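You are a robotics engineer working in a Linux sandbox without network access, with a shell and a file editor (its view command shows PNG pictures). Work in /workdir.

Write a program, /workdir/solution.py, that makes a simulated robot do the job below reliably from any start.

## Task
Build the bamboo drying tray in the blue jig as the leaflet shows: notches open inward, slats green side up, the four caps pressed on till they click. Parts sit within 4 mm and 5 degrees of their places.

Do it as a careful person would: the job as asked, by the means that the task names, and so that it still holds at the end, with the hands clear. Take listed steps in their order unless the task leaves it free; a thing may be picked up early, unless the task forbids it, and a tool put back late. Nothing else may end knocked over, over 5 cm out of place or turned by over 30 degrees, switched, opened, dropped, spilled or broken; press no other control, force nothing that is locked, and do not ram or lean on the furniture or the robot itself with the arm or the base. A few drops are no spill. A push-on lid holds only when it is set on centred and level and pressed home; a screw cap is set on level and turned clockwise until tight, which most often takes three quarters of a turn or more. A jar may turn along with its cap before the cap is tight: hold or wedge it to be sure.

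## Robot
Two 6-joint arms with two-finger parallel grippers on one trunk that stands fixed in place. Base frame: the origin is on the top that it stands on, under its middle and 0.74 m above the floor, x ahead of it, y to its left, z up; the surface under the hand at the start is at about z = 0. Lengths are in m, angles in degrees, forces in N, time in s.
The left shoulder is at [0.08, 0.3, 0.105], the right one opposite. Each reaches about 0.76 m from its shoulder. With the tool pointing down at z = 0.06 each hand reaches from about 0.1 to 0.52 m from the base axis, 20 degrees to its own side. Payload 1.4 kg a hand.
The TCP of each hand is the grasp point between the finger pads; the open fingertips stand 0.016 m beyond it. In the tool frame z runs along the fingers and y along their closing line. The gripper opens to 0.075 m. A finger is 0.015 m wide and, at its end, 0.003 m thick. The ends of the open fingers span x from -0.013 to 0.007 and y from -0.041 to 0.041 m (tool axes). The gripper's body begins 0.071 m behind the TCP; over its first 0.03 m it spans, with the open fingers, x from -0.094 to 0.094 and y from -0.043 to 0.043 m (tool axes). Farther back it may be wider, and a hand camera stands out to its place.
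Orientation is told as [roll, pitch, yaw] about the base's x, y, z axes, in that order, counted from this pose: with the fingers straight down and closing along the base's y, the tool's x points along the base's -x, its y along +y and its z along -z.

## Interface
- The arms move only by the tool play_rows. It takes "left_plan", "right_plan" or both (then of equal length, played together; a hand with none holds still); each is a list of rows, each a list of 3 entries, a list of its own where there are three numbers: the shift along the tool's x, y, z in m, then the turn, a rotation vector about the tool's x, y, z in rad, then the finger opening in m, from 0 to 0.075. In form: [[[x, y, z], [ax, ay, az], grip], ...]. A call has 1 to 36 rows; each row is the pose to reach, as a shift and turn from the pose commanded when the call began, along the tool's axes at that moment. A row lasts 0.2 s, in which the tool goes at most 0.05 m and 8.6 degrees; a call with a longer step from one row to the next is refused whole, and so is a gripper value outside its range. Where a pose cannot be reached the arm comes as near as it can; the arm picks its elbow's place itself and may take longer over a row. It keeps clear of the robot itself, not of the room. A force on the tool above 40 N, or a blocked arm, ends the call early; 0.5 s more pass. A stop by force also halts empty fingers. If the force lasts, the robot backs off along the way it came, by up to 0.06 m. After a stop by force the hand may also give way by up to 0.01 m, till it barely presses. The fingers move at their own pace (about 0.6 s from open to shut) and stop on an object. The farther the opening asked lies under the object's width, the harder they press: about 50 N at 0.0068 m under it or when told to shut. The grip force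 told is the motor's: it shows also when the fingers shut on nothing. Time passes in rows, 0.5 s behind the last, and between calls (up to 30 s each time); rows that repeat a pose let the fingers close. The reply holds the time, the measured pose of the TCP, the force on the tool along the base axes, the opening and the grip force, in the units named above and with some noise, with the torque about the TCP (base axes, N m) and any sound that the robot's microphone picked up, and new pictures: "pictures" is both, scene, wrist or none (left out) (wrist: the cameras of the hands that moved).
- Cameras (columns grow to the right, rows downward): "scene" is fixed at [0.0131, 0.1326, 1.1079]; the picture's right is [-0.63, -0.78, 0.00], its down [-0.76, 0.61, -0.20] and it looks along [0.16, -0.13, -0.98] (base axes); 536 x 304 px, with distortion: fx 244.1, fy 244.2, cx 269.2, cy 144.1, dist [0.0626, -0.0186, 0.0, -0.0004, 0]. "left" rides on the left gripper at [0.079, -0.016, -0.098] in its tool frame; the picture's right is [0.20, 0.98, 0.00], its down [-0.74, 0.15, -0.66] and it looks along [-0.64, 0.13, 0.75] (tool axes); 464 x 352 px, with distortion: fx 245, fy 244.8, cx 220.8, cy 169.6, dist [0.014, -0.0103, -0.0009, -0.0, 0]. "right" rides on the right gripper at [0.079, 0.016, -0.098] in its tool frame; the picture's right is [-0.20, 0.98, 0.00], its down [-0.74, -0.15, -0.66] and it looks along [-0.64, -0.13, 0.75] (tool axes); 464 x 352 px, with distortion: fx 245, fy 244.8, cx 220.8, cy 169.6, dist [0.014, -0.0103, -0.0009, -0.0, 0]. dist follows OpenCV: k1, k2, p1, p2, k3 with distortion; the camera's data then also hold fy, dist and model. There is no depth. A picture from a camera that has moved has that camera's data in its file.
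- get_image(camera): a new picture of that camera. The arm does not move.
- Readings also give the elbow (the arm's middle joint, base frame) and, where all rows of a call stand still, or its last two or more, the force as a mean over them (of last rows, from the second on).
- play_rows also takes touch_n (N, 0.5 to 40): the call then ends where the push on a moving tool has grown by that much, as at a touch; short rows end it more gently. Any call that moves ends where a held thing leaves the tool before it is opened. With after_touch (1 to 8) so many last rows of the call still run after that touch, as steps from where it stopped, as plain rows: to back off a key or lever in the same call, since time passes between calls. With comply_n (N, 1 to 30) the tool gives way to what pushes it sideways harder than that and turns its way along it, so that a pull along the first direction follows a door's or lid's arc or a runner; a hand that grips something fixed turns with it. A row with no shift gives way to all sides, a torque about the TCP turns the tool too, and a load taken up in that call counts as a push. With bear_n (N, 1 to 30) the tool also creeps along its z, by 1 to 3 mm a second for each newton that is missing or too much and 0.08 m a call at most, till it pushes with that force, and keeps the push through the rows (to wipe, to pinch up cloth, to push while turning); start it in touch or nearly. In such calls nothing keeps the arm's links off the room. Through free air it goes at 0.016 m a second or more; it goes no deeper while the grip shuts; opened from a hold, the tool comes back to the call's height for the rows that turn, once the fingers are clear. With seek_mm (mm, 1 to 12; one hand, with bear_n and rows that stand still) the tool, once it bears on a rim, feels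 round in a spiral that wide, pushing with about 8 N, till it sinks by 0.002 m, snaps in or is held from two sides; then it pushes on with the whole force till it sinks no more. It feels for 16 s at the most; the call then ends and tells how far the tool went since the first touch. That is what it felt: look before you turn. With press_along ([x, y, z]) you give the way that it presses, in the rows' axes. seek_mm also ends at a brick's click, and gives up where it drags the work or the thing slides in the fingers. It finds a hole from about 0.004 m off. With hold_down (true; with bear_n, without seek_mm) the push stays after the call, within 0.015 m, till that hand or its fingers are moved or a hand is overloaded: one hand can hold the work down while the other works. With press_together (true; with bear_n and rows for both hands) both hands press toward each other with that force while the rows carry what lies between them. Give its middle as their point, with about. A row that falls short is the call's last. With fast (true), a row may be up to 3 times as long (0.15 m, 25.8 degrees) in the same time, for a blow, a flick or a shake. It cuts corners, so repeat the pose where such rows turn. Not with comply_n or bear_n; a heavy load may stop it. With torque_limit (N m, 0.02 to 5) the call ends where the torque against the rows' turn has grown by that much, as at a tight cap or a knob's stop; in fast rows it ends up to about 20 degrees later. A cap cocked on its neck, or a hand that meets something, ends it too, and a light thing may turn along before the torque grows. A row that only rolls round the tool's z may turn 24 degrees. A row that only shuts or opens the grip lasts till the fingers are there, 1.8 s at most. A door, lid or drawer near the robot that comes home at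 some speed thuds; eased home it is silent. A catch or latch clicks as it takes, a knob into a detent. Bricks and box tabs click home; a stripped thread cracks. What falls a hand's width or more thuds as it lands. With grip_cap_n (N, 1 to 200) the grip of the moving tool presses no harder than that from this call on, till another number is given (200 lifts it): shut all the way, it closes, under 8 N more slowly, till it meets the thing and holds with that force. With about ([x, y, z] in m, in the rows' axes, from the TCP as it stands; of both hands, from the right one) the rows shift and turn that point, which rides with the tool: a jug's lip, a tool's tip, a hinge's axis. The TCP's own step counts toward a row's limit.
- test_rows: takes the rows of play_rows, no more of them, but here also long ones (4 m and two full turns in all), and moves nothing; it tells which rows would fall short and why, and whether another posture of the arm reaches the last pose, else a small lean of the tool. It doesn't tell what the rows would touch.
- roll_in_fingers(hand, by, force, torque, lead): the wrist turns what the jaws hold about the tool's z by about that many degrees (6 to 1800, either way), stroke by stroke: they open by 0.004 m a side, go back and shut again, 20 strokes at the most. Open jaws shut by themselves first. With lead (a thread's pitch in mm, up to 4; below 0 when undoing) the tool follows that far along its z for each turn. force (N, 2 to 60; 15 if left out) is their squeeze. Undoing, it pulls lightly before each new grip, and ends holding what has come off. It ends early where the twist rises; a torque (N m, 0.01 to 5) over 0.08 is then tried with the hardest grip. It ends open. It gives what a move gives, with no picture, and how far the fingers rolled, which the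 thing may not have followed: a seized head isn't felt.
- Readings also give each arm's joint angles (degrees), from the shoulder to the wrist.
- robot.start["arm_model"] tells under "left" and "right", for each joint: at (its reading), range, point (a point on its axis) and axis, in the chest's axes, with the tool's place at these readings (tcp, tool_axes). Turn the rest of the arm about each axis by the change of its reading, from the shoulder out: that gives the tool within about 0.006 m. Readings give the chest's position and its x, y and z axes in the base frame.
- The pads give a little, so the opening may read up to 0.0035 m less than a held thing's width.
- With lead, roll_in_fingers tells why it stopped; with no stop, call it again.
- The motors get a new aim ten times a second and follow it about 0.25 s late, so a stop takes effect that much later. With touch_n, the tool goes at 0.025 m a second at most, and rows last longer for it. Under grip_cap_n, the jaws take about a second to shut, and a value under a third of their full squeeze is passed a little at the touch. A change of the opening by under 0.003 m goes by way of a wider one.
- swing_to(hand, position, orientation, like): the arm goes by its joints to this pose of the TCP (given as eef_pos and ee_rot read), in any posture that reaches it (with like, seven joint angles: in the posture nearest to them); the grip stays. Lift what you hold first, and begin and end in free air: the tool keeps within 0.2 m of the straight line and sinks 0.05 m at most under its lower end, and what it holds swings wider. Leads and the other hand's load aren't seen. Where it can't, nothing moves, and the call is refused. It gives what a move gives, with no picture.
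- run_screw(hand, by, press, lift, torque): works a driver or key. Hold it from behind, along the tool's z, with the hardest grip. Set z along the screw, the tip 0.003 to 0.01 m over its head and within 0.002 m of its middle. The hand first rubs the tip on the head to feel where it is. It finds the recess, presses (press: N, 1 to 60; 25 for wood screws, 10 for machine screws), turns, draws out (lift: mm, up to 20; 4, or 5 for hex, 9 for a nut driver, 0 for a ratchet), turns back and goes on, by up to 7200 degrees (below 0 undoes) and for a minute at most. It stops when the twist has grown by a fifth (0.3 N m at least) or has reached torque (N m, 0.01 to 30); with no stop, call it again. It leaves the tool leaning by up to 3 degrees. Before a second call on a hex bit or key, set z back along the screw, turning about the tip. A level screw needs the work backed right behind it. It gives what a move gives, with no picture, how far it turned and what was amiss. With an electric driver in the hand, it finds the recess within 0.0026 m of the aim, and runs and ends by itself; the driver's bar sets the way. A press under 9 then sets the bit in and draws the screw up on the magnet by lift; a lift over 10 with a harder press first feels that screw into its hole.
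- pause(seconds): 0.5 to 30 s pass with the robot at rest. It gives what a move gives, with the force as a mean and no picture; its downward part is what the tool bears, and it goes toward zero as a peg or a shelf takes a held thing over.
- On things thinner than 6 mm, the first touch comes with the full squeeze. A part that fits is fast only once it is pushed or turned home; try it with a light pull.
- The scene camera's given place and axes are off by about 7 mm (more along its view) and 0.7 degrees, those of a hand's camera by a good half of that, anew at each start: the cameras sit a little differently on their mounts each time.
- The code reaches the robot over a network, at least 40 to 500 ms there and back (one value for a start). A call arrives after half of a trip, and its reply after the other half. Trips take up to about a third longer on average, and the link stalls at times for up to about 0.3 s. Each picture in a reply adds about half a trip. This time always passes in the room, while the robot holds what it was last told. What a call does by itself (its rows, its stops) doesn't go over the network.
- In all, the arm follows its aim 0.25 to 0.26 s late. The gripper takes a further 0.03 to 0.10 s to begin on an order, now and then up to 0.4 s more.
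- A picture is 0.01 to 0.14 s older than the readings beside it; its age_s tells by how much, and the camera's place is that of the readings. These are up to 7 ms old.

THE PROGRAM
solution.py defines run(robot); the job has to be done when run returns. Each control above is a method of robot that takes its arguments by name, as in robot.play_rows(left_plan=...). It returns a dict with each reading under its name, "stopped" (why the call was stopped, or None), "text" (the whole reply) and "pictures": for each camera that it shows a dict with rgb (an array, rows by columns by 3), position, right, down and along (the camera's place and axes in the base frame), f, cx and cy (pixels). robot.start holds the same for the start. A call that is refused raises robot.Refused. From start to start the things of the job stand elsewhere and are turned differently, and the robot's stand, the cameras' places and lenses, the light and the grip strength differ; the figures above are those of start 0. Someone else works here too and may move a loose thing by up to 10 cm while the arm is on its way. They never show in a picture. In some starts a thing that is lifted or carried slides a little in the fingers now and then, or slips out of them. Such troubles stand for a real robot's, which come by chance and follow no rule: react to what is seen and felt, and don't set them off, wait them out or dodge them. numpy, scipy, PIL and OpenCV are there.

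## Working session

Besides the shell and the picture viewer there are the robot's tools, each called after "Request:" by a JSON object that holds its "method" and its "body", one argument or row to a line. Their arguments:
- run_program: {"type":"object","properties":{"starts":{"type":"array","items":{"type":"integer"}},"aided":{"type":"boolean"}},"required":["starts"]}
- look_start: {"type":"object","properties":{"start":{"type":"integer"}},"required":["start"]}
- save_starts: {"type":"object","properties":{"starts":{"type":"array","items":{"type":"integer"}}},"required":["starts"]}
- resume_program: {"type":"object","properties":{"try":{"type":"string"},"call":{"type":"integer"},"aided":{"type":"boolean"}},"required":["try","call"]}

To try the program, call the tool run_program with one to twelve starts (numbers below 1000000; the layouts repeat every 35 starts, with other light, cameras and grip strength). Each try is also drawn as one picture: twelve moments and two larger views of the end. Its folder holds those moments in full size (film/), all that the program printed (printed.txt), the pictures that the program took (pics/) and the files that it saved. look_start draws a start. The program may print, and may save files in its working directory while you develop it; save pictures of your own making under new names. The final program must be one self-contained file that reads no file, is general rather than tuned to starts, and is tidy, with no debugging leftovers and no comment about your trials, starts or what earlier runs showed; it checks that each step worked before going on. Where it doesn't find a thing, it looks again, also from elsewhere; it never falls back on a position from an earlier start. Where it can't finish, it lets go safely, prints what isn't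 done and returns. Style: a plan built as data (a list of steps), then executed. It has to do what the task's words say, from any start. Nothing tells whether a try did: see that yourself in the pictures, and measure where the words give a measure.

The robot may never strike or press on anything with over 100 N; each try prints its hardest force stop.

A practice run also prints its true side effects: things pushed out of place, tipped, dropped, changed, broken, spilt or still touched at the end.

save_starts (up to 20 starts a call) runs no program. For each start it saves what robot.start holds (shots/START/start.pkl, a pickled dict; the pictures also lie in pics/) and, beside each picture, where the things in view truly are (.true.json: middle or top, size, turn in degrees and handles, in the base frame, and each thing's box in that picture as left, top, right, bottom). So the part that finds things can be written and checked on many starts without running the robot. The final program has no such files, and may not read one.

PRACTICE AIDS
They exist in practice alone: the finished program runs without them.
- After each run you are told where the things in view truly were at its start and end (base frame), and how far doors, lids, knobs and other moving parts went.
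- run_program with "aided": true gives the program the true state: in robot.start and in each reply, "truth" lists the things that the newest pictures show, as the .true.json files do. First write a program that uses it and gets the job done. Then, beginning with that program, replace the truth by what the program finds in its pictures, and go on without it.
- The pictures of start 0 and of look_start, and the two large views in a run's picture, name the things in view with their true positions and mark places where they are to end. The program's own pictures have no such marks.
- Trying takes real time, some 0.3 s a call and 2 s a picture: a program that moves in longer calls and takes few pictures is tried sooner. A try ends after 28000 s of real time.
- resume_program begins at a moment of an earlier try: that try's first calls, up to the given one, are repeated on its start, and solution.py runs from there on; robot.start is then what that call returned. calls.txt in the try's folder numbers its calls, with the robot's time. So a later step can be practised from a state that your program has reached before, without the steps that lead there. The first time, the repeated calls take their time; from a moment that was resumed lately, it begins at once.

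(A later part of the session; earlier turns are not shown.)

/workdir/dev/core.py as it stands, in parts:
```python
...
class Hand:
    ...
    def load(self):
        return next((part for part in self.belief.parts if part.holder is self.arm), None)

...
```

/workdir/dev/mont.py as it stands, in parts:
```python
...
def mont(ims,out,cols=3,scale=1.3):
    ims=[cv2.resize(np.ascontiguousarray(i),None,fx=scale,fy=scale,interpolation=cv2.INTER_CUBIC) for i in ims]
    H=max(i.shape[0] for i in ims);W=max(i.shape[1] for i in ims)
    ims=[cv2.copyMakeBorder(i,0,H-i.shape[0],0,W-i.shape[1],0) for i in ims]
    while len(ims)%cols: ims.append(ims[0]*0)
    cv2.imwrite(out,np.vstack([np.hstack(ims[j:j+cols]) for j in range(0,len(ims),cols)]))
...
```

```bash
cd /workdir && cat src/f_room.py src/g_hand.py src/h_job.py dev/make.py dev/wrap.py dev/kin.py
```

```text
# ---------------------------------------------------------------- room for the hands

POLE = np.array([-0.02, 0.0, 0.0])


def finger_points():
    """Points on a finger's lower surface, y from its jaw outward."""
    points = []
    for z in np.array([14.9, 12, 9, 5, 0, -6, -12]) * MM:
        x0, x1, inner, outer = (np.interp(-z, -FINGER[:, 0], FINGER[:, k]) for k in range(1, 5))
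        points += [(x, y, z) for x in np.linspace(x0, x1, int((x1 - x0) / (4 * MM)) + 2) for y in (inner + MM, outer)]
    return np.array(points)


def body_points():
    """Points on the rest of the hand: the fingers' roots, the palm, the camera and the wrist."""
    roots = [(x, s * (0.015 + np.interp(-z, -FINGER[:, 0], FINGER[:, 4])), z) for z in (-0.025, -0.04, -0.055)
             for x in np.linspace(np.interp(-z, -FINGER[:, 0], FINGER[:, 1]), 0.006, 6) for s in (-1, 0, 1)]
    palm = product(np.linspace(-0.094, 0.006, 8), np.linspace(-0.043, 0.043, 7), [-0.066])
    camera = product((0.068, 0.09), (-0.03, -0.015, 0, 0.015, 0.03), (-0.09, -0.11))
    wrist = product((-0.08, -0.044, -0.01), (-0.035, 0, 0.035), (-0.13, -0.2))
    return np.array([*roots, *palm, *camera, (0.01, 0, -0.11), (0.025, 0, -0.11), (0.045, 0, -0.11), *wrist])


FINGER_POINTS, BODY_POINTS = finger_points(), body_points()


def jaw_points(opening):
    return np.vstack([(FINGER_POINTS + [0, opening / 2, 0]) * [1, s, 1] for s in (1, -1)])


def underside(kind):
    length, width, _ = SIZE[kind]
    return np.array(list(product(np.linspace(-length / 2, length / 2, int(length / 0.008) + 2), (-width / 2, width / 2), [0])))


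class Room:
    """Heights of all that is known to stand on the table, but for one part."""

    def __init__(self, belief, foreign, without=None):
        height = np.zeros(CELLS, np.float32)
        solids = [apply(part.pose, solid.corners) for part in belief.parts if part is not without and not part.holder
                  for solid in SHAPES[part.kind].solids]
        for corners in sorted(solids, key=lambda c: c[:, 2].max()):
            cover(height, corners, float(corners[:, 2].max()))
        base = belief.arms["right"].base_pose()
        for centre, radius, top in ((SHOULDER["left"], 0.05, 0.16), (SHOULDER["right"], 0.05, 0.16), (POLE, 0.055, 0.9)):
            cover(height, apply(base, lathe(0, [(radius, 0), (radius, 0.1)], HAND).corners + centre), top)
        self.pole = apply(base, [POLE])[0, :2]
        self.height, self.wide, self.foreign = height, grown(height, 8 * MM), grown(foreign.astype(np.uint8), 0.015)

    def gap(self, tools, points, wide=False):
        """The least height of these points of the tool over what lies under them."""
        world = apply(tools, points)
        return (world[..., 2] - (self.wide if wide else self.height)[cells_of(world)]).min(-1)

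    def risk(self, tools):
        """How much of the hand hangs low over foreign things."""
        world = apply(tools, np.vstack([BODY_POINTS[::3], [[0, 0, 0.015]] * 10]))
        return (self.foreign[cells_of(world)] * np.clip(1.3 - world[..., 2] / 0.15, 0, 1)).mean(-1)

    def clear_of_pole(self, arm, tools):
        foot = apply(arm.base_pose(), [SHOULDER[arm.side]])[0, :2]
        reach = apply(tools, [-TCP_FROM_WRIST])[..., 0, :2] - foot
        share = np.clip(reach @ (self.pole - foot) / (reach ** 2).sum(-1), 0, 1)
        return np.linalg.norm(foot + share[..., None] * reach - self.pole, axis=-1) > 0.09


# ---------------------------------------------------------------- moving an arm

OPEN = 0.075
TRAVEL_HEIGHT = 0.088
PARKED = np.array([0, -25, 105, 75, 0, 0]) * DEG
# Shaking the joints by about their friction's dead band lets them come to rest on their aim.
SHAKE = np.array([0.5, 0.8, -0.5, 0.8, 0.8, 0.8]) * DEG


class Trouble(Exception):
    """A step went wrong in a way that another attempt may mend."""


class Hand:
    def __init__(self, robot, belief, side):
        self.robot, self.belief, self.side, self.arm = robot, belief, side, belief.arms[side]
        self.aim, self.grip, self.reply, self.parked = self.arm.q, OPEN, robot.start, False

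    @property
    def tool(self):
        return self.arm.tool()[0]

    @property
    def load(self):
        return next((part for part in self.belief.parts if part.holder is self.arm), None)

    def play(self, path, picture=False, **options):
        """Sends joint aims, one a row, with rows put in between where a step is long."""
        aims = [self.aim]
        for q in path:
            step = step_to(forward(self.side, aims[-1])[0], forward(self.side, q)[0])
            count = max(np.linalg.norm(step[:3]) / 0.035, np.linalg.norm(step[3:]) / (7 * DEG), np.abs(q - aims[-1]).max() / (7 * DEG))
            aims += list(np.linspace(aims[-1], q, int(count) + 2)[1:])
        sounds, self.parked = "", False
        for first in range(1, len(aims), 36):
            origin, last = inverse(forward(self.side, self.aim)[0]), first + 36 >= len(aims)
            steps = [step_to(np.eye(4), origin @ forward(self.side, q)[0]) for q in aims[first:first + 36]]
            rows = [[step[:3].tolist(), step[3:].tolist(), float(self.grip)] for step in steps]
            extra = {"pictures": "wrist"} if picture and last else {}
            self.reply = self.robot.play_rows(**{self.side + "_plan": rows}, **extra, **options)
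            self.arm.read(self.reply)
            self.aim = self.arm.q if self.reply["stopped"] else aims[first:first + 36][-1]
            if self.reply["stopped"]:
                return False
        return True

    def set_grip(self, opening, **options):
        self.grip = float(np.clip(opening, 0, OPEN))
        self.play([self.aim] * 4, **options)

    def within_reach(self, T):
        """Joint angles for this pose, or for the nearest one that is drawn in toward the shoulder."""
        inward = (apply(self.arm.base_pose(), [SHOULDER[self.side]])[0] - T[:3, 3]) * [1, 1, 0]
        tries = np.tile(T, (25, 1, 1))
        tries[:, :3, 3] += np.arange(25)[:, None] * 0.005 * inward / np.linalg.norm(inward)
        room = self.arm.joints(tries)[1]
        q = self.arm.joints(tries[np.argmax(room >= min(room.max() - DEG, DEG))])[0]
        return np.clip(q, LIMITS[:, 0] + DEG / 2, LIMITS[:, 1] - DEG / 2)

    def line(self, A, B, pace=0.012):
        step = step_to(A, B)
        count = int(max(np.linalg.norm(step[:3]), 0.15 * np.linalg.norm(step[3:])) / pace) + 1
        return [self.within_reach(nudged(A, step * (i + 1) / count)) for i in range(count)]

    def aloft(self, T):
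        """The pose raised till the fingers and their load pass over all parts."""
        points = np.vstack([jaw_points(self.grip), BODY_POINTS])
        if self.load:
            points = np.vstack([points, apply(self.load.own_pose(), box_corners(self.load.kind))])
        return raised(T, max(0, TRAVEL_HEIGHT - apply(T, points)[:, 2].min()))

    def arc(self, A, B):
        """A path round the arm's foot along which a level load stays level."""
        foot = apply(self.arm.base_pose(), [SHOULDER[self.side]])[0] * [1, 1, 0]

        def polar(T):
            x, y, z = T[:3, 3] - foot
            heading = np.arctan2(y, x) + np.angle(-(T[0, 0] + 1j * T[1, 0]) / (x + 1j * y))
            return np.array([np.arctan2(y, x), np.hypot(x, y), z, heading]), turn(-heading * UP) @ T[:3, :3]

        (a, axes_a), (b, axes_b) = polar(A), polar(B)
        tilt = step_to(pose(axes=axes_a), pose(axes=axes_b))[3:]
        count = int(np.abs(np.r_[(b - a) * [12, 35, 35, 9], tilt * 9]).max()) + 1
        path = []
        for share in np.arange(1, count + 1) / count:
            swing, radius, z, heading = a + share * (b - a)
            position = foot + [radius * np.cos(swing), radius * np.sin(swing), z]
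            path.append(self.within_reach(self.aloft(pose(position, turn(heading * UP) @ turn(share * tilt) @ axes_a))))
        return path

    def travel(self, T, picture=False):
        """Up, across and down to this pose; it ends at rest."""
        here = self.arm.tool_at(self.aim)
        up = self.line(here, self.aloft(here))
        start, end = self.arm.tool_at(up[-1]), self.arm.tool_at(self.within_reach(self.aloft(T)))
        across, down = self.arc(start, end), self.line(end, T)
        self.go(up + up[-1:] + across + across[-1:] + down + down[-1:] * 2, picture)

    def glide(self, T, picture=False):
        path = self.line(self.arm.tool_at(self.aim), T, 0.008)
        self.go(path + path[-1:] * 2, picture)

    def go(self, path, picture=False):
        if not self.play(path, picture):
            raise Trouble(f"the {self.side} arm was stopped: {self.reply['stopped']}")

    def settle(self, T, picture=False):
        """Goes to a pose nearby and shakes the joints to rest on it."""
        path = self.line(self.arm.tool_at(self.aim), T, 0.008)
        self.go(path + [path[-1] + SHAKE * (-1) ** i * (1 - i / 16) for i in range(16)] + path[-1:], picture)
        self.aim = self.arm.q

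    def park(self):
        if not self.parked:
            self.travel(self.arm.tool_at(PARKED))
            self.parked = True


# ---------------------------------------------------------------- looking

COUNT = {"strip": 2, "batten": 2, "rail": 2, "slat": 9, "cap": 4}
HALF_TURN = flat(0, 0, np.pi)


def tilted(tilt):
    """Tool axes with the camera looking along +x and the fingers leaning that way."""
    return pose(axes=turn((0, -tilt, 0)) @ TOOL_DOWN)


class Eyes:
    """Finds the jig and the parts, and keeps their poses up to date."""

    def __init__(self, robot):
        self.robot = robot
        self.belief = Belief(robot.start, flat(-0.3, 0.1, 0))
        self.hands = {side: Hand(robot, self.belief, side) for side in SHOULDER}
        self.lenses, self.clear, self.chart = {}, {}, Chart()
        self.foreign = np.zeros(CELLS, bool)

    def room(self, without=None):
        return Room(self.belief, self.foreign, without)

    def use(self, side):
        for other in self.hands.values():
            if other.side != side:
                other.park()
        return self.hands[side]

    def picture(self, hand):
        pictures = hand.reply.get("pictures") or {}
        if hand.side not in pictures:
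            pictures = self.robot.get_image(camera=hand.side)["pictures"]
        return Picture(pictures[hand.side])

    def calibrate(self):
        """Learns from the fingers how each camera sits, and draws the arms back."""
        for side, hand in self.hands.items():
            picture = self.lenses[side] = self.picture(hand)
            self.belief.accept(self.belief.fit(hand.arm, picture, fingers=True))
            hand.grip = 0.0
            inward = hand.aim + [-np.sign(SHOULDER[side][1]) * 8 * DEG, -4 * DEG, 0, 0, 0, 0]
            hand.go([inward, PARKED, PARKED])
            hand.parked = True
            self.clear[side] = past_fingers(picture, self.belief.view(hand.arm, picture, self.belief.state.mean)[0][-3:])

    def scene_chart(self):
        picture, chart = Picture(self.robot.get_image(camera="scene")["pictures"]["scene"]), Chart()
        picture.pose = self.belief.arms["right"].base_pose() @ picture.pose
        chart.add(picture, past_arms(picture, self.belief.arms.values()))
        return chart

    def viewpoints(self, points):
        """All safe poses to look from, with how sharply each shows these points."""
        room, views, sharp = self.room(), [], []
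        for side, hand in self.hands.items():
            foot = hand.arm.base_pose() @ pose(SHOULDER[side] * [1, 1, 0])
            tools = np.array([foot @ flat(0, 0, swing * DEG) @ flat(radius, 0, roll * DEG, z) @ tilted(tilt * DEG)
                              for swing, radius, roll, (tilt, z) in
                              product(range(-96, 97, 12), (0.2, 0.28, 0.36, 0.44, 0.52), range(-90, 91, 45),
                                      ((0, 0.125), (15, 0.17), (25, 0.13), (28, 0.22)))])
            tools = tools[(hand.arm.joints(tools)[1] > 2 * DEG) & room.clear_of_pole(hand.arm, tools)
                          & (room.gap(tools, BODY_POINTS, True) > 0.03) & (room.risk(tools) < 0.002)]
            camera = inverse(hand.tool) @ hand.arm.camera(self.belief.state.mean)[0]
            views += [(side, T) for T in tools]
            sharp.append(sharpness(self.lenses[side], self.clear[side], tools @ camera, points)[0])
        return views, np.vstack(sharp)

    def shoot(self, side, T):
        hand = self.use(side)
        hand.grip = 0.0
        hand.travel(T, picture=True)
        return hand, self.picture(hand)

    def find_jig(self):
        """Sets the frame on the jig, roughly from the scene camera and then exactly from each hand."""
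        found = self.scene_chart().find("jig")
        if not found:
            raise Trouble("the jig is not to be seen")
        for arm in self.belief.arms.values():
            arm.anchor = inverse(squared(found[0][1])) @ arm.anchor
        self.chart = self.scene_chart()
        self.foreign = self.chart.foreign()
        rim = SHAPES["jig"].samples[::40, :3]
        shots = []
        for side in self.hands:
            views, sharp = self.viewpoints(rim)
            worth = np.minimum(sharp, 0.5).sum(1) * [s == side for s, _ in views]
            good = 0
            for _ in range(7):
                T = views[worth.argmax()][1]
                worth *= [1 - 0.7 * np.exp(-np.linalg.norm(step_to(T, V) * [12, 12, 12, 1.5, 1.5, 1.5]) ** 2) for _, V in views]
                hand, picture = self.shoot(side, T)
                fit = self.belief.fit(hand.arm, picture)
                log("jig view", side, round(fit.overall, 2))
                if fit.overall > 0.55:
                    self.belief.accept(fit)
                    shots.append((hand, hand.reply, picture))
                    good += 1
                if good == 3:
                    break
            else:
                raise Trouble(f"the {side} camera does not find the jig")
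        return shots

    def survey(self):
        """Looks over the whole table, sharply enough to tell every part."""
        points = GRID[::12, ::12].reshape(-1, 3)
        base = apply(inverse(self.belief.arms["right"].base_pose()), points)
        reach = np.min([np.linalg.norm((base - foot)[:, :2], axis=1) for foot in SHOULDER.values()], 0)
        points = points[(reach < 0.76) & (base[:, 0] > -0.03) & (np.abs(points[:, 1]) < 0.5) & ~self.foreign[cells_of(points)]]
        views, sharp = self.viewpoints(points)
        sharp, seen, chosen = np.clip(sharp - 0.2, 0, 0.3), np.zeros(len(points)), []
        while len(chosen) < 18:
            gain = np.maximum(sharp - seen, 0).sum(1)
            if gain.max() < 0.004 * 0.3 * len(points):
                break
            chosen.append(views[gain.argmax()])
            seen = np.maximum(seen, sharp[gain.argmax()])
        shots = []
        for side, T in sorted(chosen, key=lambda v: (v[0] == "left", self.hands[v[0]].arm.joints(v[1])[0][0])):
            hand, picture = self.shoot(side, T)
            fit = self.belief.fit(hand.arm, picture)
            if fit.overall > 0.5:
                self.belief.accept(fit)
            shots.append((hand, hand.reply, picture))
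        return shots


def squared(T):
    """The jig looks the same both ways round; take the way that faces ahead."""
    return T if T[0, 0] > 0 else T @ HALF_TURN


def log(*words):
    print(*words)


def run(robot):
    eyes = Eyes(robot)
    eyes.calibrate()
    eyes.shots = eyes.find_jig()
    eyes.shots += eyes.survey()
    return eyes
import glob,sys
s=''.join(open(f).read() for f in sorted(glob.glob('/workdir/src/*.py'))).rstrip()+'\n'
open('/workdir/dev/core.py','w').write(s)
if len(sys.argv)>1 and sys.argv[1]=='final': open('/workdir/solution.py','w').write(s)
import os;os.environ['OPENBLAS_NUM_THREADS']='1'
import sys; sys.path.insert(0,'/workdir/dev')
import kin,core,shutil
def run(robot):
    shutil.copy('/workdir/dev/core.py','core_used.py')
    core.run(kin.Rec(robot))
import numpy as np, pickle, os
from scipy.spatial.transform import Rotation as Ro
R0=np.diag([-1.,1,-1])
def rot(rpy): return Ro.from_euler('xyz',rpy,degrees=True).as_matrix()@R0
def rpy_of(R): return Ro.from_matrix(R@R0).as_euler('xyz',degrees=True)
def T_(R,p):
    T=np.eye(4);T[:3,:3]=R;T[:3,3]=p;return T
def inv(T): return T_(T[:3,:3].T,-T[:3,:3].T@T[:3,3])
def expm(v):
    a=np.linalg.norm(v)
    if a<1e-12: return np.eye(3)
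    x,y,z=v/a;K=np.array([[0,-z,y],[z,0,-x],[-y,x,0]])
    return np.eye(3)+np.sin(a)*K+(1-np.cos(a))*K@K
def logm(R): return Ro.from_matrix(R).as_rotvec()
J=[0,1,3,4,5,6]
class Kin:
    def __init__(s,start,h):
        m=start['arm_model'][h];c=np.array(start['chest position'])
        s.q0=np.radians(np.array(m['at'])[J]);s.lim=np.radians(np.array(m['range'])[J])
        s.pt=np.array(m['point'])[J]+c;a=np.array(m['axis'])[J];s.ax=a/np.linalg.norm(a,axis=1)[:,None]
        s.T0=T_(Ro.from_matrix(np.array(m['tool_axes']).T).as_matrix(),np.array(m['tcp'])+c)
    def fk(s,q,jac=False):
        R=np.eye(3);t=np.zeros(3);P=[];A=[]
        for i in range(6):
            P.append(R@s.pt[i]+t);A.append(R@s.ax[i])
            Ri=expm(s.ax[i]*(q[i]-s.q0[i]));t=t+R@(s.pt[i]-Ri@s.pt[i]);R=R@Ri
        T=T_(R,t)@s.T0
        if not jac: return T
        P=np.array(P);A=np.array(A)
        return T,np.vstack([np.cross(A,T[:3,3]-P).T,A.T]),P,A
    def ik(s,T,q=None,n=60):
        if q is None:
            b=s.pt[0];az=np.arctan2(T[1,3]-b[1],T[0,3]-b[0])
            q=np.radians([0,25,80,70,90,0.]);q[0]=az*s.ax[0][2]
            F=s.fk(q);d=logm(F[:3,:3].T@T[:3,:3]);_,Jm,_,A=s.fk(q,True)
            q[5]=np.clip((F[:3,:3]@d)@A[5],*s.lim[5])
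        q=q.copy()
        for _ in range(n):
            F,Jm,_,_=s.fk(q,True)
            e=np.r_[T[:3,3]-F[:3,3],0.2*logm(T[:3,:3]@F[:3,:3].T)];Jm[3:]*=0.2
            if np.linalg.norm(e)<1e-5:break
            d=np.linalg.solve(Jm.T@Jm+1e-4*np.eye(6),Jm.T@e);d*=min(1,0.3/np.abs(d).max())
            q=np.clip(q+d,s.lim[:,0],s.lim[:,1])
        return q,np.linalg.norm(e)
class Rec:
    """records every call for offline study"""
    def __init__(s,robot,fn='log.pkl'):
        s.r=robot;s.start=robot.start;s.Refused=robot.Refused;s.f=open(fn,'wb');s.n=0
        pickle.dump(('start',{},dict(robot.start)),s.f)
    def note(s,name,**k):
        pickle.dump((name,k,None),s.f);s.f.flush()
    def __getattr__(s,name):
        f=getattr(s.r,name)
        def g(**k):
            r=f(**k);s.n+=1
            pickle.dump((name,k,dict(r)),s.f);s.f.flush()
            return r
        return g
def load(fn):
    out=[]
    with open(fn,'rb') as f:
        while True:
            try: out.append(pickle.load(f))
            except EOFError: return out
```

```bash
cd /workdir && ls start0/pics shots/20 shots/20/pics && cat dev/mont.py dev/show.py dev/t2.py && python3 - <<'E'
import pickle,numpy as np
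for i in range(35):
    s=pickle.load(open(f'shots/{i}/start.pkl','rb'))
    print(i,s['left_eef_pos'],s['left_ee_rot'],s['left_joint angles'][0],'|',s['right_eef_pos'],s['right_ee_rot'],s['right_joint angles'][0])
E
```

```text
shots/20:
pics
start.pkl

shots/20/pics:
000_left.json
000_left.png
000_left.true.json
000_right.json
000_right.png
000_right.true.json
000_scene.json
000_scene.png
000_scene.true.json

start0/pics:
000_left.json
000_left.png
000_right.json
000_right.png
000_scene.json
000_scene.png
import cv2,glob,numpy as np,sys
def mont(ims,out,cols=3,scale=1.3):
    ims=[cv2.resize(np.ascontiguousarray(i),None,fx=scale,fy=scale,interpolation=cv2.INTER_CUBIC) for i in ims]
    H=max(i.shape[0] for i in ims);W=max(i.shape[1] for i in ims)
    ims=[cv2.copyMakeBorder(i,0,H-i.shape[0],0,W-i.shape[1],0) for i in ims]
    while len(ims)%cols: ims.append(ims[0]*0)
    cv2.imwrite(out,np.vstack([np.hstack(ims[j:j+cols]) for j in range(0,len(ims),cols)]))
if __name__=='__main__':
    run=sys.argv[1];a=int(sys.argv[2]);b=int(sys.argv[3]);cols=int(sys.argv[4]);sc=float(sys.argv[5])
    fs=[f for f in sorted(glob.glob(run+'/pics/*.png')) if '000_' not in f][a:b]
    print(fs)
    ims=[]
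    for f in fs:
        im=cv2.imread(f)
        if 'scene' not in f: im=np.ascontiguousarray(im[::-1,::-1])
        cv2.putText(im,f.split('/')[-1][:-4],(3,12),0,0.4,(0,255,255),1);ims.append(im)
    mont(ims,'/workdir/tmp/a.png',cols,sc)
import cv2,numpy as np
from mont import mont
def draw(pic,scale=2,text='',flip=True):
    import core as C
    im=cv2.resize(np.ascontiguousarray(pic.image[:,:,::-1].clip(0,255).astype(np.uint8)),None,fx=scale,fy=scale,interpolation=cv2.INTER_CUBIC)
    if hasattr(pic,'edges'):
        E=pic.edges;moved,_=E.measure(pic.bodies);w=E.match(moved,np.full(len(moved),.7))[1]
        T=np.array([T for _,T in pic.bodies])[E.body];u=(pic.pixels(pic.local(C.apply(T,E.point[:,None])[:,0]))+.5)*scale-.5
        for a,o in zip(u,w): cv2.circle(im,tuple(np.round(a*4).astype(int)),3,(0,255,0) if o>.5 else (0,0,255),-1,cv2.LINE_AA,2)
    if flip: im=np.ascontiguousarray(im[::-1,::-1])
    cv2.putText(im,text,(4,20),0,.6,(0,255,255),1,cv2.LINE_AA)
    return im
import os;os.environ['OPENBLAS_NUM_THREADS']='1'
from core import *
import pickle,time
from show import *
class R: pass
def cimg(ch):
    c=ch.colour+PAINT[0];rgb=np.exp(c@np.linalg.inv(np.array([[0.3,0.5,0.2],[1,-1,0],[0.5,0.5,-1]]).T))-6
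    im=(rgb.clip(0,255)*(ch.sharp>0)[...,None]).astype(np.uint8)[:,:,::-1].copy();im[ch.foreign()]//=np.array([1,2,1],np.uint8);return im
def mark(im,kind,T,col):
    p=apply(T,box_corners(kind,.002))[[0,2,6,4]];cv2.polylines(im,[np.rint((p[:,:2]-CORNER)[:,::-1]/CELL).astype(np.int32)],True,col)
if __name__=='__main__':
  ims=[]
  for i in range(35):
    st=pickle.load(open(f'../shots/{i}/start.pkl','rb'));r=R();r.start=st;r.get_image=lambda camera:st
    e=Eyes(r);t=time.time();ch=e.scene_chart();f=ch.find('jig');T=flat(.3,-.1,0)@squared(f[0][1])
    print(i,[round(s,2) for s,_ in f][:3],T[:2,3].round(3),round(yaw_of(T)/DEG),round(time.time()-t,1),end=' | ')
    if i in(0,3,4,20,25,34): im=cimg(ch);mark(im,'jig',f[0][1],(0,255,255));ims.append(im[::-1,::-1])
  mont(ims,'../tmp/a.png',3,.85)
0 [0.3938, 0.2961, 0.1256] [-0.3, 1.7, 0.0] 0.4 | [0.399, -0.296, 0.1274] [0.4, 1.1, 0.0] 0.4
1 [0.3973, 0.2958, 0.1063] [-0.4, 0.8, 0.0] 0.5 | [0.397, -0.2958, 0.1209] [0.2, 1.7, -0.1] 0.5
2 [0.3968, 0.2956, 0.1156] [-0.5, 0.9, 0.2] 0.4 | [0.397, -0.2965, 0.121] [0.2, 1.7, -0.1] 0.4
3 [0.3964, 0.2956, 0.1151] [-0.4, 1.0, 0.0] 0.5 | [0.1882, -0.6278, 0.1176] [-0.3, 0.1, -0.3] -62.2
4 [0.3962, 0.2962, 0.1158] [-0.4, 0.9, 0.1] 0.4 | [0.3971, -0.2957, 0.1208] [0.3, 1.5, 0.0] 0.5
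5 [0.3972, 0.296, 0.1167] [-0.4, 0.8, 0.1] 0.4 | [0.3965, -0.2959, 0.1221] [0.3, 1.7, -0.4] 0.4
6 [0.3979, 0.2954, 0.1084] [-0.4, 0.6, 0.0] 0.5 | [0.3976, -0.2964, 0.1251] [0.2, 0.6, 0.0] 0.4
7 [0.3966, 0.2957, 0.1151] [-0.4, 1.0, 0.0] 0.5 | [0.3972, -0.2959, 0.1204] [0.3, 1.7, -0.2] 0.4
8 [0.3973, 0.2953, 0.1158] [-0.5, 0.7, 0.1] 0.5 | [0.1779, -0.5338, 0.1205] [-0.4, 0.1, 0.0] -55.2
9 [0.3981, 0.2958, 0.1168] [-0.4, 0.5, 0.1] 0.4 | [0.398, -0.2964, 0.1203] [0.2, 1.5, -0.2] 0.4
10 [0.3965, 0.2959, 0.1155] [-0.3, 1.0, -0.1] 0.5 | [0.1875, -0.6281, 0.1185] [-0.5, 0.4, -0.1] -62.1
11 [0.3961, 0.2962, 0.1152] [-0.3, 1.1, 0.2] 0.4 | [0.1874, -0.629, 0.1185] [-0.6, 0.4, -0.3] -62.2
12 [0.3968, 0.2962, 0.1149] [-0.3, 0.9, 0.2] 0.4 | [0.3978, -0.296, 0.1202] [0.3, 1.5, 0.1] 0.4
13 [0.3968, 0.2953, 0.1117] [-0.5, 0.8, -0.1] 0.5 | [0.3986, -0.2962, 0.1199] [0.3, 1.3, 0.1] 0.5
14 [0.3973, 0.2957, 0.1142] [-0.4, 0.9, 0.0] 0.5 | [0.3976, -0.296, 0.1202] [0.3, 1.6, 0.0] 0.5
15 [0.3967, 0.2955, 0.115] [-0.4, 0.8, 0.0] 0.5 | [0.3972, -0.2961, 0.1203] [0.3, 1.7, 0.0] 0.4
16 [0.3983, 0.2957, 0.115] [-0.4, 0.6, 0.0] 0.5 | [0.3969, -0.2963, 0.1205] [0.3, 1.7, 0.0] 0.4
17 [0.3973, 0.2949, 0.1092] [-0.6, 0.7, 0.1] 0.4 | [0.3974, -0.2958, 0.1205] [0.4, 1.7, 0.0] 0.5
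18 [0.3979, 0.2954, 0.1147] [-0.4, 0.7, 0.0] 0.5 | [0.3967, -0.296, 0.121] [0.4, 1.8, -0.1] 0.4
19 [0.396, 0.2959, 0.1146] [-0.3, 1.1, 0.1] 0.5 | [0.3981, -0.2962, 0.1203] [0.5, 1.4, 0.9] 0.5
20 [0.3968, 0.2956, 0.1153] [-0.3, 1.0, 0.0] 0.5 | [0.3977, -0.2961, 0.1207] [0.3, 1.7, -0.1] 0.4
21 [0.396, 0.2957, 0.1154] [-0.4, 1.2, 0.0] 0.5 | [0.3975, -0.2955, 0.1208] [0.3, 1.5, 0.3] 0.6
22 [0.3989, 0.2959, 0.1205] [-0.3, 0.5, 0.1] 0.5 | [0.3971, -0.2958, 0.1214] [0.4, 1.7, 0.1] 0.4
23 [0.396, 0.2963, 0.1153] [-0.2, 1.2, 0.1] 0.5 | [0.3969, -0.2958, 0.121] [0.3, 1.7, 0.0] 0.5
24 [0.3932, 0.2961, 0.1161] [-0.4, 1.7, 0.2] 0.4 | [0.3973, -0.2962, 0.1207] [0.2, 1.6, -0.3] 0.4
25 [0.3981, 0.2959, 0.1166] [-0.3, 0.6, 0.1] 0.5 | [0.3971, -0.2959, 0.1207] [0.3, 1.7, 0.0] 0.5
26 [0.3965, 0.2963, 0.1149] [-0.2, 1.0, 0.1] 0.5 | [0.3977, -0.2964, 0.1209] [0.2, 1.4, 0.0] 0.4
27 [0.3982, 0.2959, 0.1163] [-0.3, 0.6, 0.2] 0.4 | [0.3956, -0.2959, 0.1227] [0.4, 2.0, -0.1] 0.5
28 [0.3983, 0.2957, 0.114] [-0.4, 0.7, 0.1] 0.4 | [0.397, -0.2961, 0.1204] [0.4, 1.8, -0.1] 0.4
29 [0.3968, 0.2956, 0.115] [-0.3, 1.0, 0.0] 0.5 | [0.3973, -0.2961, 0.1209] [0.2, 1.6, 0.1] 0.5
30 [0.3959, 0.2959, 0.1128] [-0.4, 1.2, 0.0] 0.5 | [0.3981, -0.296, 0.12] [0.4, 1.5, 0.0] 0.5
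31 [0.3964, 0.2957, 0.1154] [-0.3, 1.1, 0.1] 0.5 | [0.1687, -0.5368, 0.1202] [-0.4, 0.5, -0.1] -56.8
32 [0.3973, 0.2954, 0.118] [-0.4, 0.8, 0.0] 0.5 | [0.3973, -0.2958, 0.1206] [0.3, 1.7, 0.0] 0.5
33 [0.3962, 0.2957, 0.1156] [-0.3, 1.0, 0.0] 0.5 | [0.3968, -0.296, 0.1211] [0.4, 1.8, -0.1] 0.4
34 [0.3957, 0.2959, 0.1152] [-0.3, 1.3, 0.2] 0.5 | [0.3974, -0.2956, 0.1206] [0.3, 1.5, 0.1] 0.6
```

View /workdir/start0/pics/000_scene.png

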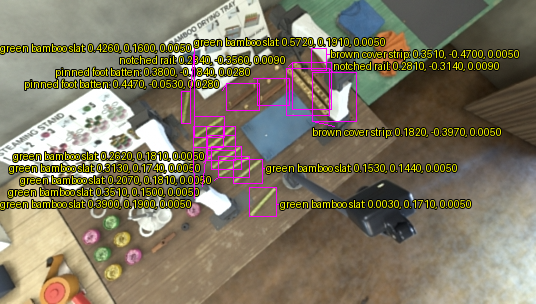

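```bash
cd /workdir && python3 - <<'E'
import sys;sys.path.insert(0,'dev')
import cv2,numpy as np
from mont import mont
ims=[]
for i in (20,25,34,4):
    ims+=[cv2.imread(f'shots/{i}/pics/000_scene.png'),cv2.imread(f'shots/{i}/pics/000_left.png')[::-1,::-1]]
mont(ims,'tmp/a.png',4,.95)
E
```

```text
(no output)
```

View /workdir/tmp/a.png

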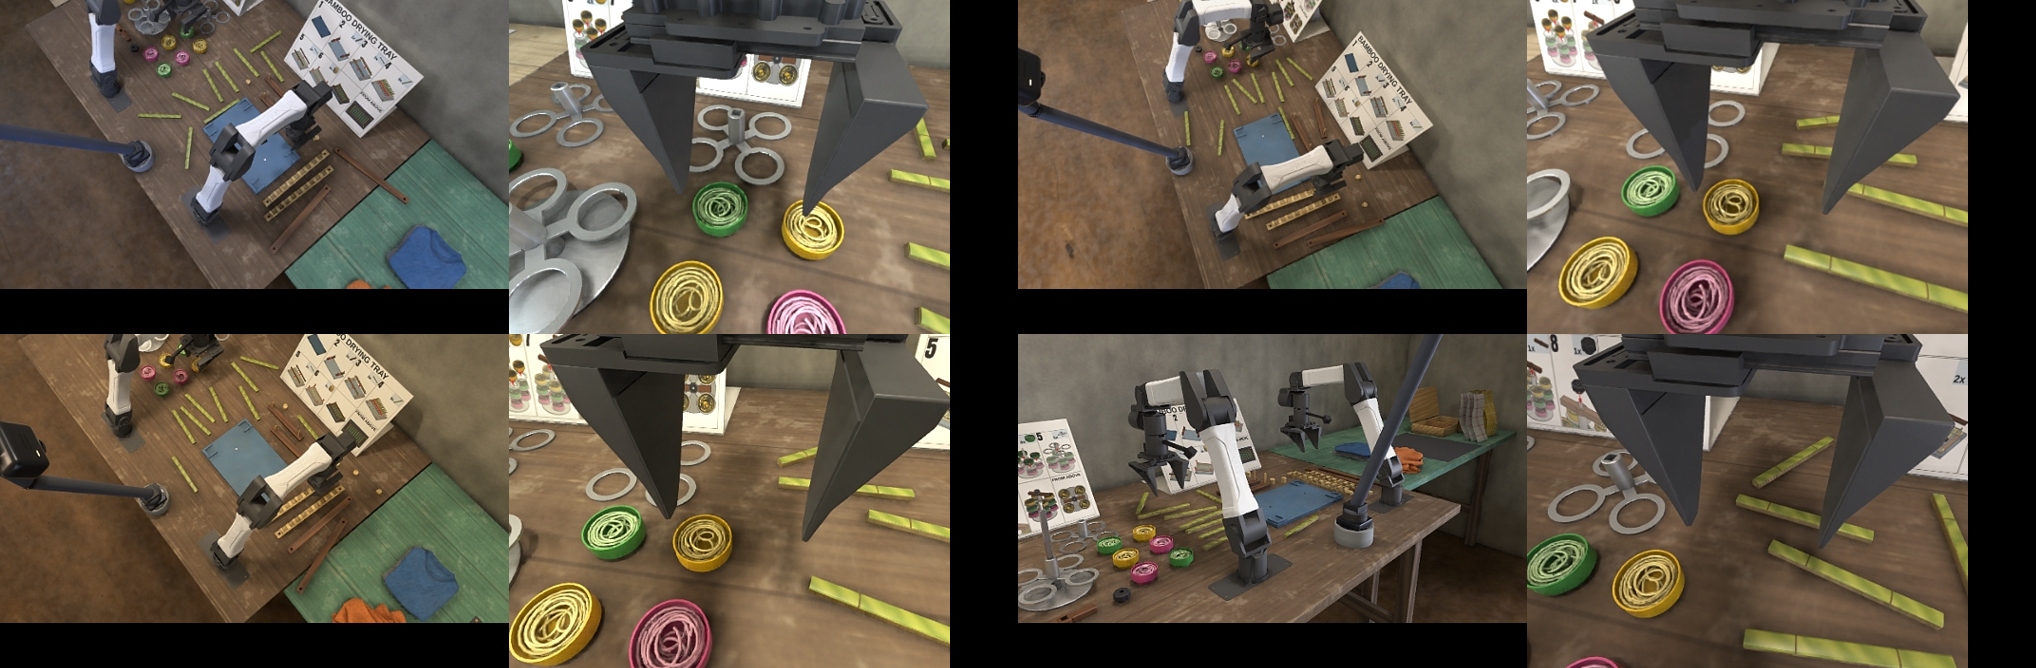

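```bash
cd /workdir
python3 dev/make.py && cp dev/wrap.py solution.py && cat dev/t1.py | head -40
```

```text
import os;os.environ['OPENBLAS_NUM_THREADS']='1'
from core import *
import kin,pickle,sys,time
from shapes import truth_bodies
from show import *
np.set_printoptions(linewidth=200,suppress=True,precision=2)
s=int(sys.argv[1]);L=kin.load(f'../runs/006_start{s}/log.pkl');st=L[0][2]
jig=pickle.load(open('cal7.pkl','rb'))[0][s]['tb'][0][1]
rng=np.random.default_rng(0);B=Belief(st,inverse(jig@flat(.008,-.01,.01)))
tb=[(k,inverse(jig)@T) for k,T in truth_bodies(st['truth'])]
for h,a in B.arms.items():
    p=Picture(st['pictures'][h]);f=B.fit(a,p,True);B.accept(f);print(h,f.overall,B.state.mean[a.seat]*1000)
ims=[];n=0;t0=time.time()
for k,T in tb: B.add(k,T,on_table(.002,.02))
for name,k,r in L[1:]:
    if name=='swing_to':
        for a in B.arms.values(): a.read(r)
    if name=='get_image' and k['camera']!='scene' and n<72:
        a=B.arms[k['camera']];p=Picture(r['pictures'][a.side]);T0=a.tool()[0];f=B.fit(a,p);n+=1
        if f.overall>.45: B.accept(f)
        print(n,a.side,'%.2f'%f.overall,step_to(T0,a.tool()[0])*np.repeat([1e3,57.3],3),' '.join('%s:%.2f/%d'%(q.kind[:2],*v) for q,v in f.scores.items() if v[1]>20 and v[0]<.6))
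        if str(n) in sys.argv[2:]: ims.append(draw(p,text=str(n)))
print(time.time()-t0)
for a in B.arms.values(): print(np.degrees(B.state.mean[a.zeros]),np.degrees(B.state.mean[a.sag]))
print(np.array([step_to(T,p.pose)[[0,1,5]]*[1e3,1e3,57] for (k,T),p in zip(tb,B.parts[1:])]).T)
if ims: mont(ims,'../tmp/a.png',2,.9)
```

Request:
{"method": "run_program", "body": {
  "starts": [0,4,20],
  "aided": true
}}

```text
start 0: the program crashed; ended at 119 s after 25 calls; force stops 0; side effects: none; picture: runs/009_start0/film.png
truly, at the start (base frame, m): pinned foot batten middle [0.38, -0.184, 0.028], turned 1.0 degrees; notched rail middle [0.281, -0.314, 0.009], turned 1.0 degrees; brown cover strip middle [0.182, -0.397, 0.005], turned -1.0 degrees; pinned foot batten middle [0.447, -0.053, 0.028], turned -178.0 degrees; notched rail middle [0.284, -0.356, 0.009], turned 0.0 degrees; brown cover strip middle [0.351, -0.47, 0.005], turned -10.0 degrees; green bamboo slat middle [0.153, 0.144, 0.005], turned 1.0 degrees; green bamboo slat middle [0.207, 0.181, 0.005], turned -6.0 degrees; green bamboo slat middle [0.003, 0.171, 0.005], turned 9.0 degrees; green bamboo slat middle [0.262, 0.181, 0.005], turned -1.0 degrees; green bamboo slat middle [0.313, 0.174, 0.005], turned 4.0 degrees; green bamboo slat middle [0.351, 0.15, 0.005], turned 3.0 degrees; green bamboo slat middle [0.39, 0.19, 0.005], turned -3.0 degrees; green bamboo slat middle [0.426, 0.16, 0.005], turned -1.0 degrees; green bamboo slat middle [0.572, 0.191, 0.005], turned 46.0 degrees; bamboo pin cap middle [0.434, -0.2, 0.01], turned 79.0 degrees
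truly, at the end (base frame, m): pinned foot batten middle [0.38, -0.184, 0.028], turned 1.0 degrees; notched rail middle [0.281, -0.314, 0.009], turned 1.0 degrees; brown cover strip middle [0.182, -0.397, 0.005], turned -1.0 degrees; pinned foot batten middle [0.447, -0.053, 0.028], turned -178.0 degrees; notched rail middle [0.284, -0.356, 0.009], turned 0.0 degrees; brown cover strip middle [0.351, -0.47, 0.005], turned -10.0 degrees; green bamboo slat middle [0.153, 0.144, 0.005], turned 1.0 degrees; green bamboo slat middle [0.207, 0.181, 0.005], turned -6.0 degrees; green bamboo slat middle [0.003, 0.171, 0.005], turned 9.0 degrees; green bamboo slat middle [0.262, 0.181, 0.005], turned -1.0 degrees; green bamboo slat middle [0.313, 0.174, 0.005], turned 4.0 degrees; green bamboo slat middle [0.351, 0.15, 0.005], turned 3.0 degrees; green bamboo slat middle [0.39, 0.19, 0.005], turned -3.0 degrees; green bamboo slat middle [0.426, 0.16, 0.005], turned -1.0 degrees; green bamboo slat middle [0.572, 0.191, 0.005], turned 46.0 degrees; bamboo pin cap middle [0.434, -0.2, 0.01], turned 79.0 degrees
jig view left 0.75
jig view left 0.86
jig view left 0.89
jig view right 0.77
jig view right 0.73
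jig view right 0.77
Traceback (most recent call last):
  File "solution.py", line 6, in run
    core.run(kin.Rec(robot))
    ~~~~~~~~^^^^^^^^^^^^^^^^
  File "/workdir/dev/core.py", line 1035, in run
    eyes.shots += eyes.survey()
                  ~~~~~~~~~~~^^
  File "/workdir/dev/core.py", line 1014, in survey
    hand, picture = self.shoot(side, T)
                    ~~~~~~~~~~^^^^^^^^^
  File "/workdir/dev/core.py", line 964, in shoot
    hand.travel(T, picture=True)
    ~~~~~~~~~~~^^^^^^^^^^^^^^^^^
  File "/workdir/dev/core.py", line 870, in travel
    self.go(up + up[-1:] + across + across[-1:] + down + down[-1:] * 2, picture)
    ~~~~~~~^^^^^^^^^^^^^^^^^^^^^^^^^^^^^^^^^^^^^^^^^^^^^^^^^^^^^^^^^^^^^^^^^^^^^
  File "/workdir/dev/core.py", line 878, in go
    raise Trouble(f"the {self.side} arm was stopped: {self.reply['stopped']}")
core.Trouble: the left arm was stopped: stopped in row 6 (left hand): the arm was blocked (forearm on the robot's body); the commanded pose is now the measured one

start 4: the program ran to its end; ended at 164 s after 32 calls; force stops 0; side effects: none; picture: runs/009_start4/film.png
truly, at the start (base frame, m): pinned foot batten middle [0.43, -0.028, 0.028], turned 3.0 degrees; notched rail middle [0.326, -0.263, 0.009], turned -1.0 degrees; brown cover strip middle [0.319, -0.362, 0.005], turned 1.0 degrees; pinned foot batten middle [0.487, -0.025, 0.028], turned 0.0 degrees; notched rail middle [0.283, -0.313, 0.009], turned -2.0 degrees; brown cover strip middle [0.286, -0.41, 0.005], turned 3.0 degrees; green bamboo slat middle [0.136, 0.047, 0.005], turned 7.0 degrees; green bamboo slat middle [0.226, 0.234, 0.005], turned 2.0 degrees; green bamboo slat middle [0.274, 0.211, 0.005], turned -1.0 degrees; green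 bamboo slat middle [0.323, 0.216, 0.005], turned -4.0 degrees; green bamboo slat middle [0.364, 0.218, 0.005], turned 5.0 degrees; green bamboo slat middle [0.424, 0.215, 0.005], turned -16.0 degrees; green bamboo slat middle [0.48, 0.099, 0.005], turned -90.0 degrees; green bamboo slat middle [0.49, 0.263, 0.005], turned -9.0 degrees; green bamboo slat middle [0.596, 0.277, 0.005], turned 53.0 degrees; bamboo pin cap middle [0.427, -0.187, 0.01], turned -131.0 degrees
truly, at the end (base frame, m): pinned foot batten middle [0.43, -0.028, 0.028], turned 3.0 degrees; notched rail middle [0.326, -0.263, 0.009], turned -1.0 degrees; brown cover strip middle [0.319, -0.362, 0.005], turned 1.0 degrees; pinned foot batten middle [0.487, -0.025, 0.028], turned 0.0 degrees; notched rail middle [0.283, -0.313, 0.009], turned -2.0 degrees; brown cover strip middle [0.286, -0.41, 0.005], turned 3.0 degrees; green bamboo slat middle [0.136, 0.047, 0.005], turned 7.0 degrees; green bamboo slat middle [0.226, 0.234, 0.005], turned 2.0 degrees; green bamboo slat middle [0.274, 0.211, 0.005], turned -1.0 degrees; green bamboo slat middle [0.323, 0.216, 0.005], turned -4.0 degrees; green bamboo slat middle [0.364, 0.218, 0.005], turned 5.0 degrees; green bamboo slat middle [0.424, 0.215, 0.005], turned -16.0 degrees; green bamboo slat middle [0.48, 0.099, 0.005], turned -90.0 degrees; green bamboo slat middle [0.49, 0.263, 0.005], turned -9.0 degrees; green bamboo slat middle [0.596, 0.277, 0.005], turned 53.0 degrees; bamboo pin cap middle [0.561, -0.006, 0.01], turned 133.0 degrees
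jig view left 0.83
jig view left 0.83
jig view left 0.88
jig view right 0.82
jig view right 0.68
jig view right 0.74

start 20: the program ran to its end; ended at 153 s after 31 calls; force stops 0; side effects: none; picture: runs/009_start20/film.png
truly, at the start (base frame, m): pinned foot batten middle [0.485, -0.173, 0.028], turned 2.0 degrees; notched rail middle [0.376, -0.401, 0.009], turned 0.0 degrees; brown cover strip middle [0.578, -0.552, 0.005], turned -79.0 degrees; pinned foot batten middle [0.547, -0.124, 0.028], turned -1.0 degrees; notched rail middle [0.348, -0.446, 0.009], turned -2.0 degrees; brown cover strip middle [0.296, -0.511, 0.005], turned 7.0 degrees; green bamboo slat middle [0.141, 0.091, 0.005], turned -131.0 degrees; green bamboo slat middle [0.151, -0.078, 0.005], turned 139.0 degrees; green bamboo slat middle [0.263, 0.067, 0.005], turned 26.0 degrees; green bamboo slat middle [0.368, 0.069, 0.005], turned -11.0 degrees; green bamboo slat middle [0.329, -0.038, 0.005], turned 87.0 degrees; green bamboo slat middle [0.432, 0.066, 0.005], turned -5.0 degrees; green bamboo slat middle [0.596, -0.01, 0.005], turned -8.0 degrees; green bamboo slat middle [0.529, 0.068, 0.005], turned -2.0 degrees; green bamboo slat middle [0.65, 0.092, 0.005], turned -91.0 degrees; bamboo pin cap middle [0.479, -0.008, 0.01], turned 43.0 degrees
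truly, at the end (base frame, m): pinned foot batten middle [0.485, -0.173, 0.028], turned 2.0 degrees; notched rail middle [0.376, -0.401, 0.009], turned 0.0 degrees; brown cover strip middle [0.578, -0.552, 0.005], turned -79.0 degrees; pinned foot batten middle [0.547, -0.124, 0.028], turned -1.0 degrees; notched rail middle [0.348, -0.446, 0.009], turned -2.0 degrees; brown cover strip middle [0.296, -0.511, 0.005], turned 7.0 degrees; green bamboo slat middle [0.141, 0.091, 0.005], turned -131.0 degrees; green bamboo slat middle [0.151, -0.078, 0.005], turned 139.0 degrees; green bamboo slat middle [0.263, 0.067, 0.005], turned 26.0 degrees; green bamboo slat middle [0.368, 0.069, 0.005], turned -11.0 degrees; green bamboo slat middle [0.329, -0.038, 0.005], turned 87.0 degrees; green bamboo slat middle [0.432, 0.066, 0.005], turned -5.0 degrees; green bamboo slat middle [0.596, -0.01, 0.005], turned -8.0 degrees; green bamboo slat middle [0.529, 0.068, 0.005], turned -2.0 degrees; green bamboo slat middle [0.65, 0.092, 0.005], turned -91.0 degrees; bamboo pin cap middle [0.479, -0.008, 0.01], turned 43.0 degrees
jig view left 0.78
jig view left 0.82
jig view left 0.76
jig view right 0.83
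jig view right 0.73
jig view right 0.86
```

```bash
cd /workdir && cat runs/009_start0/calls.txt | tail -8 && python3 - <<'E'
import sys;sys.path.insert(0,'dev')
import kin,numpy as np
L=kin.load('runs/009_start0/log.pkl')
for n,k,r in L[1:]:
    if n=='play_rows':
        s='left' if 'left_plan' in k else 'right'
        print(s,len(k[s+'_plan']),r[s+'_joint angles'],r[s+'_eef_pos'],r[s+'_elbow'],r['stopped'])
print(L[-1][2]['text'])
E
```

```text
18 81.3 s play_rows
19 88.8 s play_rows
20 92.5 s play_rows
21 100.5 s play_rows
22 101.8 s play_rows
23 108.6 s play_rows
24 116.6 s play_rows
25 118.5 s play_rows
left 10 [0.4, -25.0, 0.0, 104.5, 75.4, 90.2, 0.4] [0.2603, 0.299, 0.2119] [-0.032, 0.3015, 0.3439] None
right 10 [0.4, -24.6, 0.0, 104.3, 75.4, 90.2, 0.5] [0.2617, -0.299, 0.2111] [-0.0297, -0.3001, 0.3425] None
left 22 [67.3, 26.9, 0.0, 69.9, 82.6, 90.3, 40.1] [0.173, -0.0415, 0.1304] [0.1132, 0.1698, 0.3377] None
left 23 [57.9, 1.6, 0.0, 91.8, 78.2, 77.9, -48.9] [0.2078, 0.0593, 0.1692] [0.0762, 0.2762, 0.3684] None
left 14 [23.6, 2.5, 0.0, 91.3, 78.0, 78.2, -47.3] [0.3204, 0.1836, 0.1673] [0.0889, 0.2864, 0.3675] None
left 18 [0.0, -24.8, 0.0, 104.7, 74.6, 89.8, -0.1] [0.2638, 0.2995, 0.2109] [-0.0321, 0.3001, 0.3442] None
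right 19 [51.9, -9.3, 0.0, 112.2, 76.6, 90.1, 36.7] [0.1608, -0.1293, 0.1285] [0.0462, -0.3201, 0.3658] None
right 16 [60.0, 3.8, 0.0, 101.2, 78.8, 88.8, 76.4] [0.1514, -0.0484, 0.1249] [0.0774, -0.2665, 0.3691] None
right 16 [99.1, -15.5, 0.0, 116.5, 84.1, 113.0, 91.6] [0.0556, -0.1173, 0.1281] [0.0705, -0.3499, 0.3585] None
right 36 [-80.6, -15.8, 0.0, 117.9, 82.3, 91.3, 77.1] [0.1268, -0.4631, 0.1265] [0.0519, -0.2494, 0.3575] None
right 7 [-96.5, -16.2, 0.0, 118.5, 82.3, 89.6, 75.4] [0.0844, -0.4724, 0.1267] [0.0662, -0.2471, 0.3588] None
right 21 [-84.3, -7.1, 0.0, 111.2, 80.7, 89.4, -1.9] [0.0777, -0.4752, 0.1297] [0.0578, -0.2845, 0.3659] None
right 19 [-33.2, 2.0, 0.0, 101.9, 80.4, 89.2, 78.8] [0.2983, -0.4016, 0.1302] [0.0862, -0.3174, 0.3695] None
right 22 [-23.9, 48.3, 0.0, 32.5, 77.7, 89.7, -1.7] [0.5138, -0.5018, 0.1393] [0.2602, -0.3887, 0.2812] None
right 19 [-23.6, -1.0, 0.0, 94.4, 79.7, 99.5, 41.9] [0.2992, -0.4028, 0.1695] [0.075, -0.3064, 0.3689] None
right 23 [-15.1, 26.9, 0.0, 68.7, 70.5, 71.5, -46.9] [0.4695, -0.3875, 0.1344] [0.1961, -0.3379, 0.3394] None
right 33 [-0.1, -15.5, 0.0, 117.8, 81.5, 89.5, 75.7] [0.2348, -0.2562, 0.1272] [0.009, -0.3002, 0.3589] None
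right 14 [28.7, 18.7, 0.0, 81.4, 83.3, 89.3, 81.1] [0.332, -0.0987, 0.1322] [0.151, -0.2479, 0.358] None
right 36 [72.1, -14.8, 0.0, 116.7, 82.2, 89.2, -79.2] [0.1541, -0.142, 0.129] [0.0456, -0.3469, 0.3596] None
right 3 [72.2, -14.8, 0.0, 116.7, 82.2, 89.3, -79.2] [0.1541, -0.1421, 0.129] [0.0456, -0.3469, 0.3596] None
right 30 [0.0, -24.5, 0.0, 105.2, 75.3, 89.6, -0.1] [0.2602, -0.2989, 0.2067] [-0.0304, -0.298, 0.3448] None
left 36 [108.4, -15.3, 0.0, 116.7, 80.0, 89.8, -79.8] [0.041, 0.1078, 0.1298] [0.0777, 0.3478, 0.3595] None
left 19 [102.7, -11.3, 0.0, 112.8, 85.1, 90.1, -75.5] [0.0619, 0.113, 0.1367] [0.0669, 0.3306, 0.3645] stopped in row 6 (left hand): the arm was blocked (forearm on the robot's body); the commanded pose is now the measured one
time_s: 118.5
left_eef_pos: [0.0619, 0.113, 0.1367]
left_ee_rot: [-6.3, 1.7, -178.2]
left_wrist_force: [1.4, -1.0, 1.1]
left_moment: [0.12, -0.02, 0.03]
left_gripper_width: 0.0
left_grasp_force: 38.8
left_joint angles: [102.7, -11.3, 0.0, 112.8, 85.1, 90.1, -75.5]
left_elbow: [0.0669, 0.3306, 0.3645]
right_eef_pos: [0.2605, -0.2988, 0.2072]
right_ee_rot: [0.4, -24.1, 0.1]
right_wrist_force: [-0.3, 0.3, 0.9]
right_moment: [0.02, -0.01, -0.01]
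right_gripper_width: 0.0001
right_grasp_force: 38.3
right_joint angles: [0.0, -24.5, 0.0, 105.1, 75.3, 89.6, -0.1]
right_elbow: [-0.0265, -0.3004, 0.3438]
left joints allow a turn about the tool's z of: [40.0, -210.0]
the left forearm leant on something, up to 24 N
chest position: [-0.0, -0.0, 0.1048]
chest axes: [[1.0, 0.0, 0.0], [0.0, 1.0, 0.0], [0.0, 0.0, 1.0]]
stops so far: 1
stopped in row 6 (left hand): the arm was blocked (forearm on the robot's body); the commanded pose is now the measured one
```

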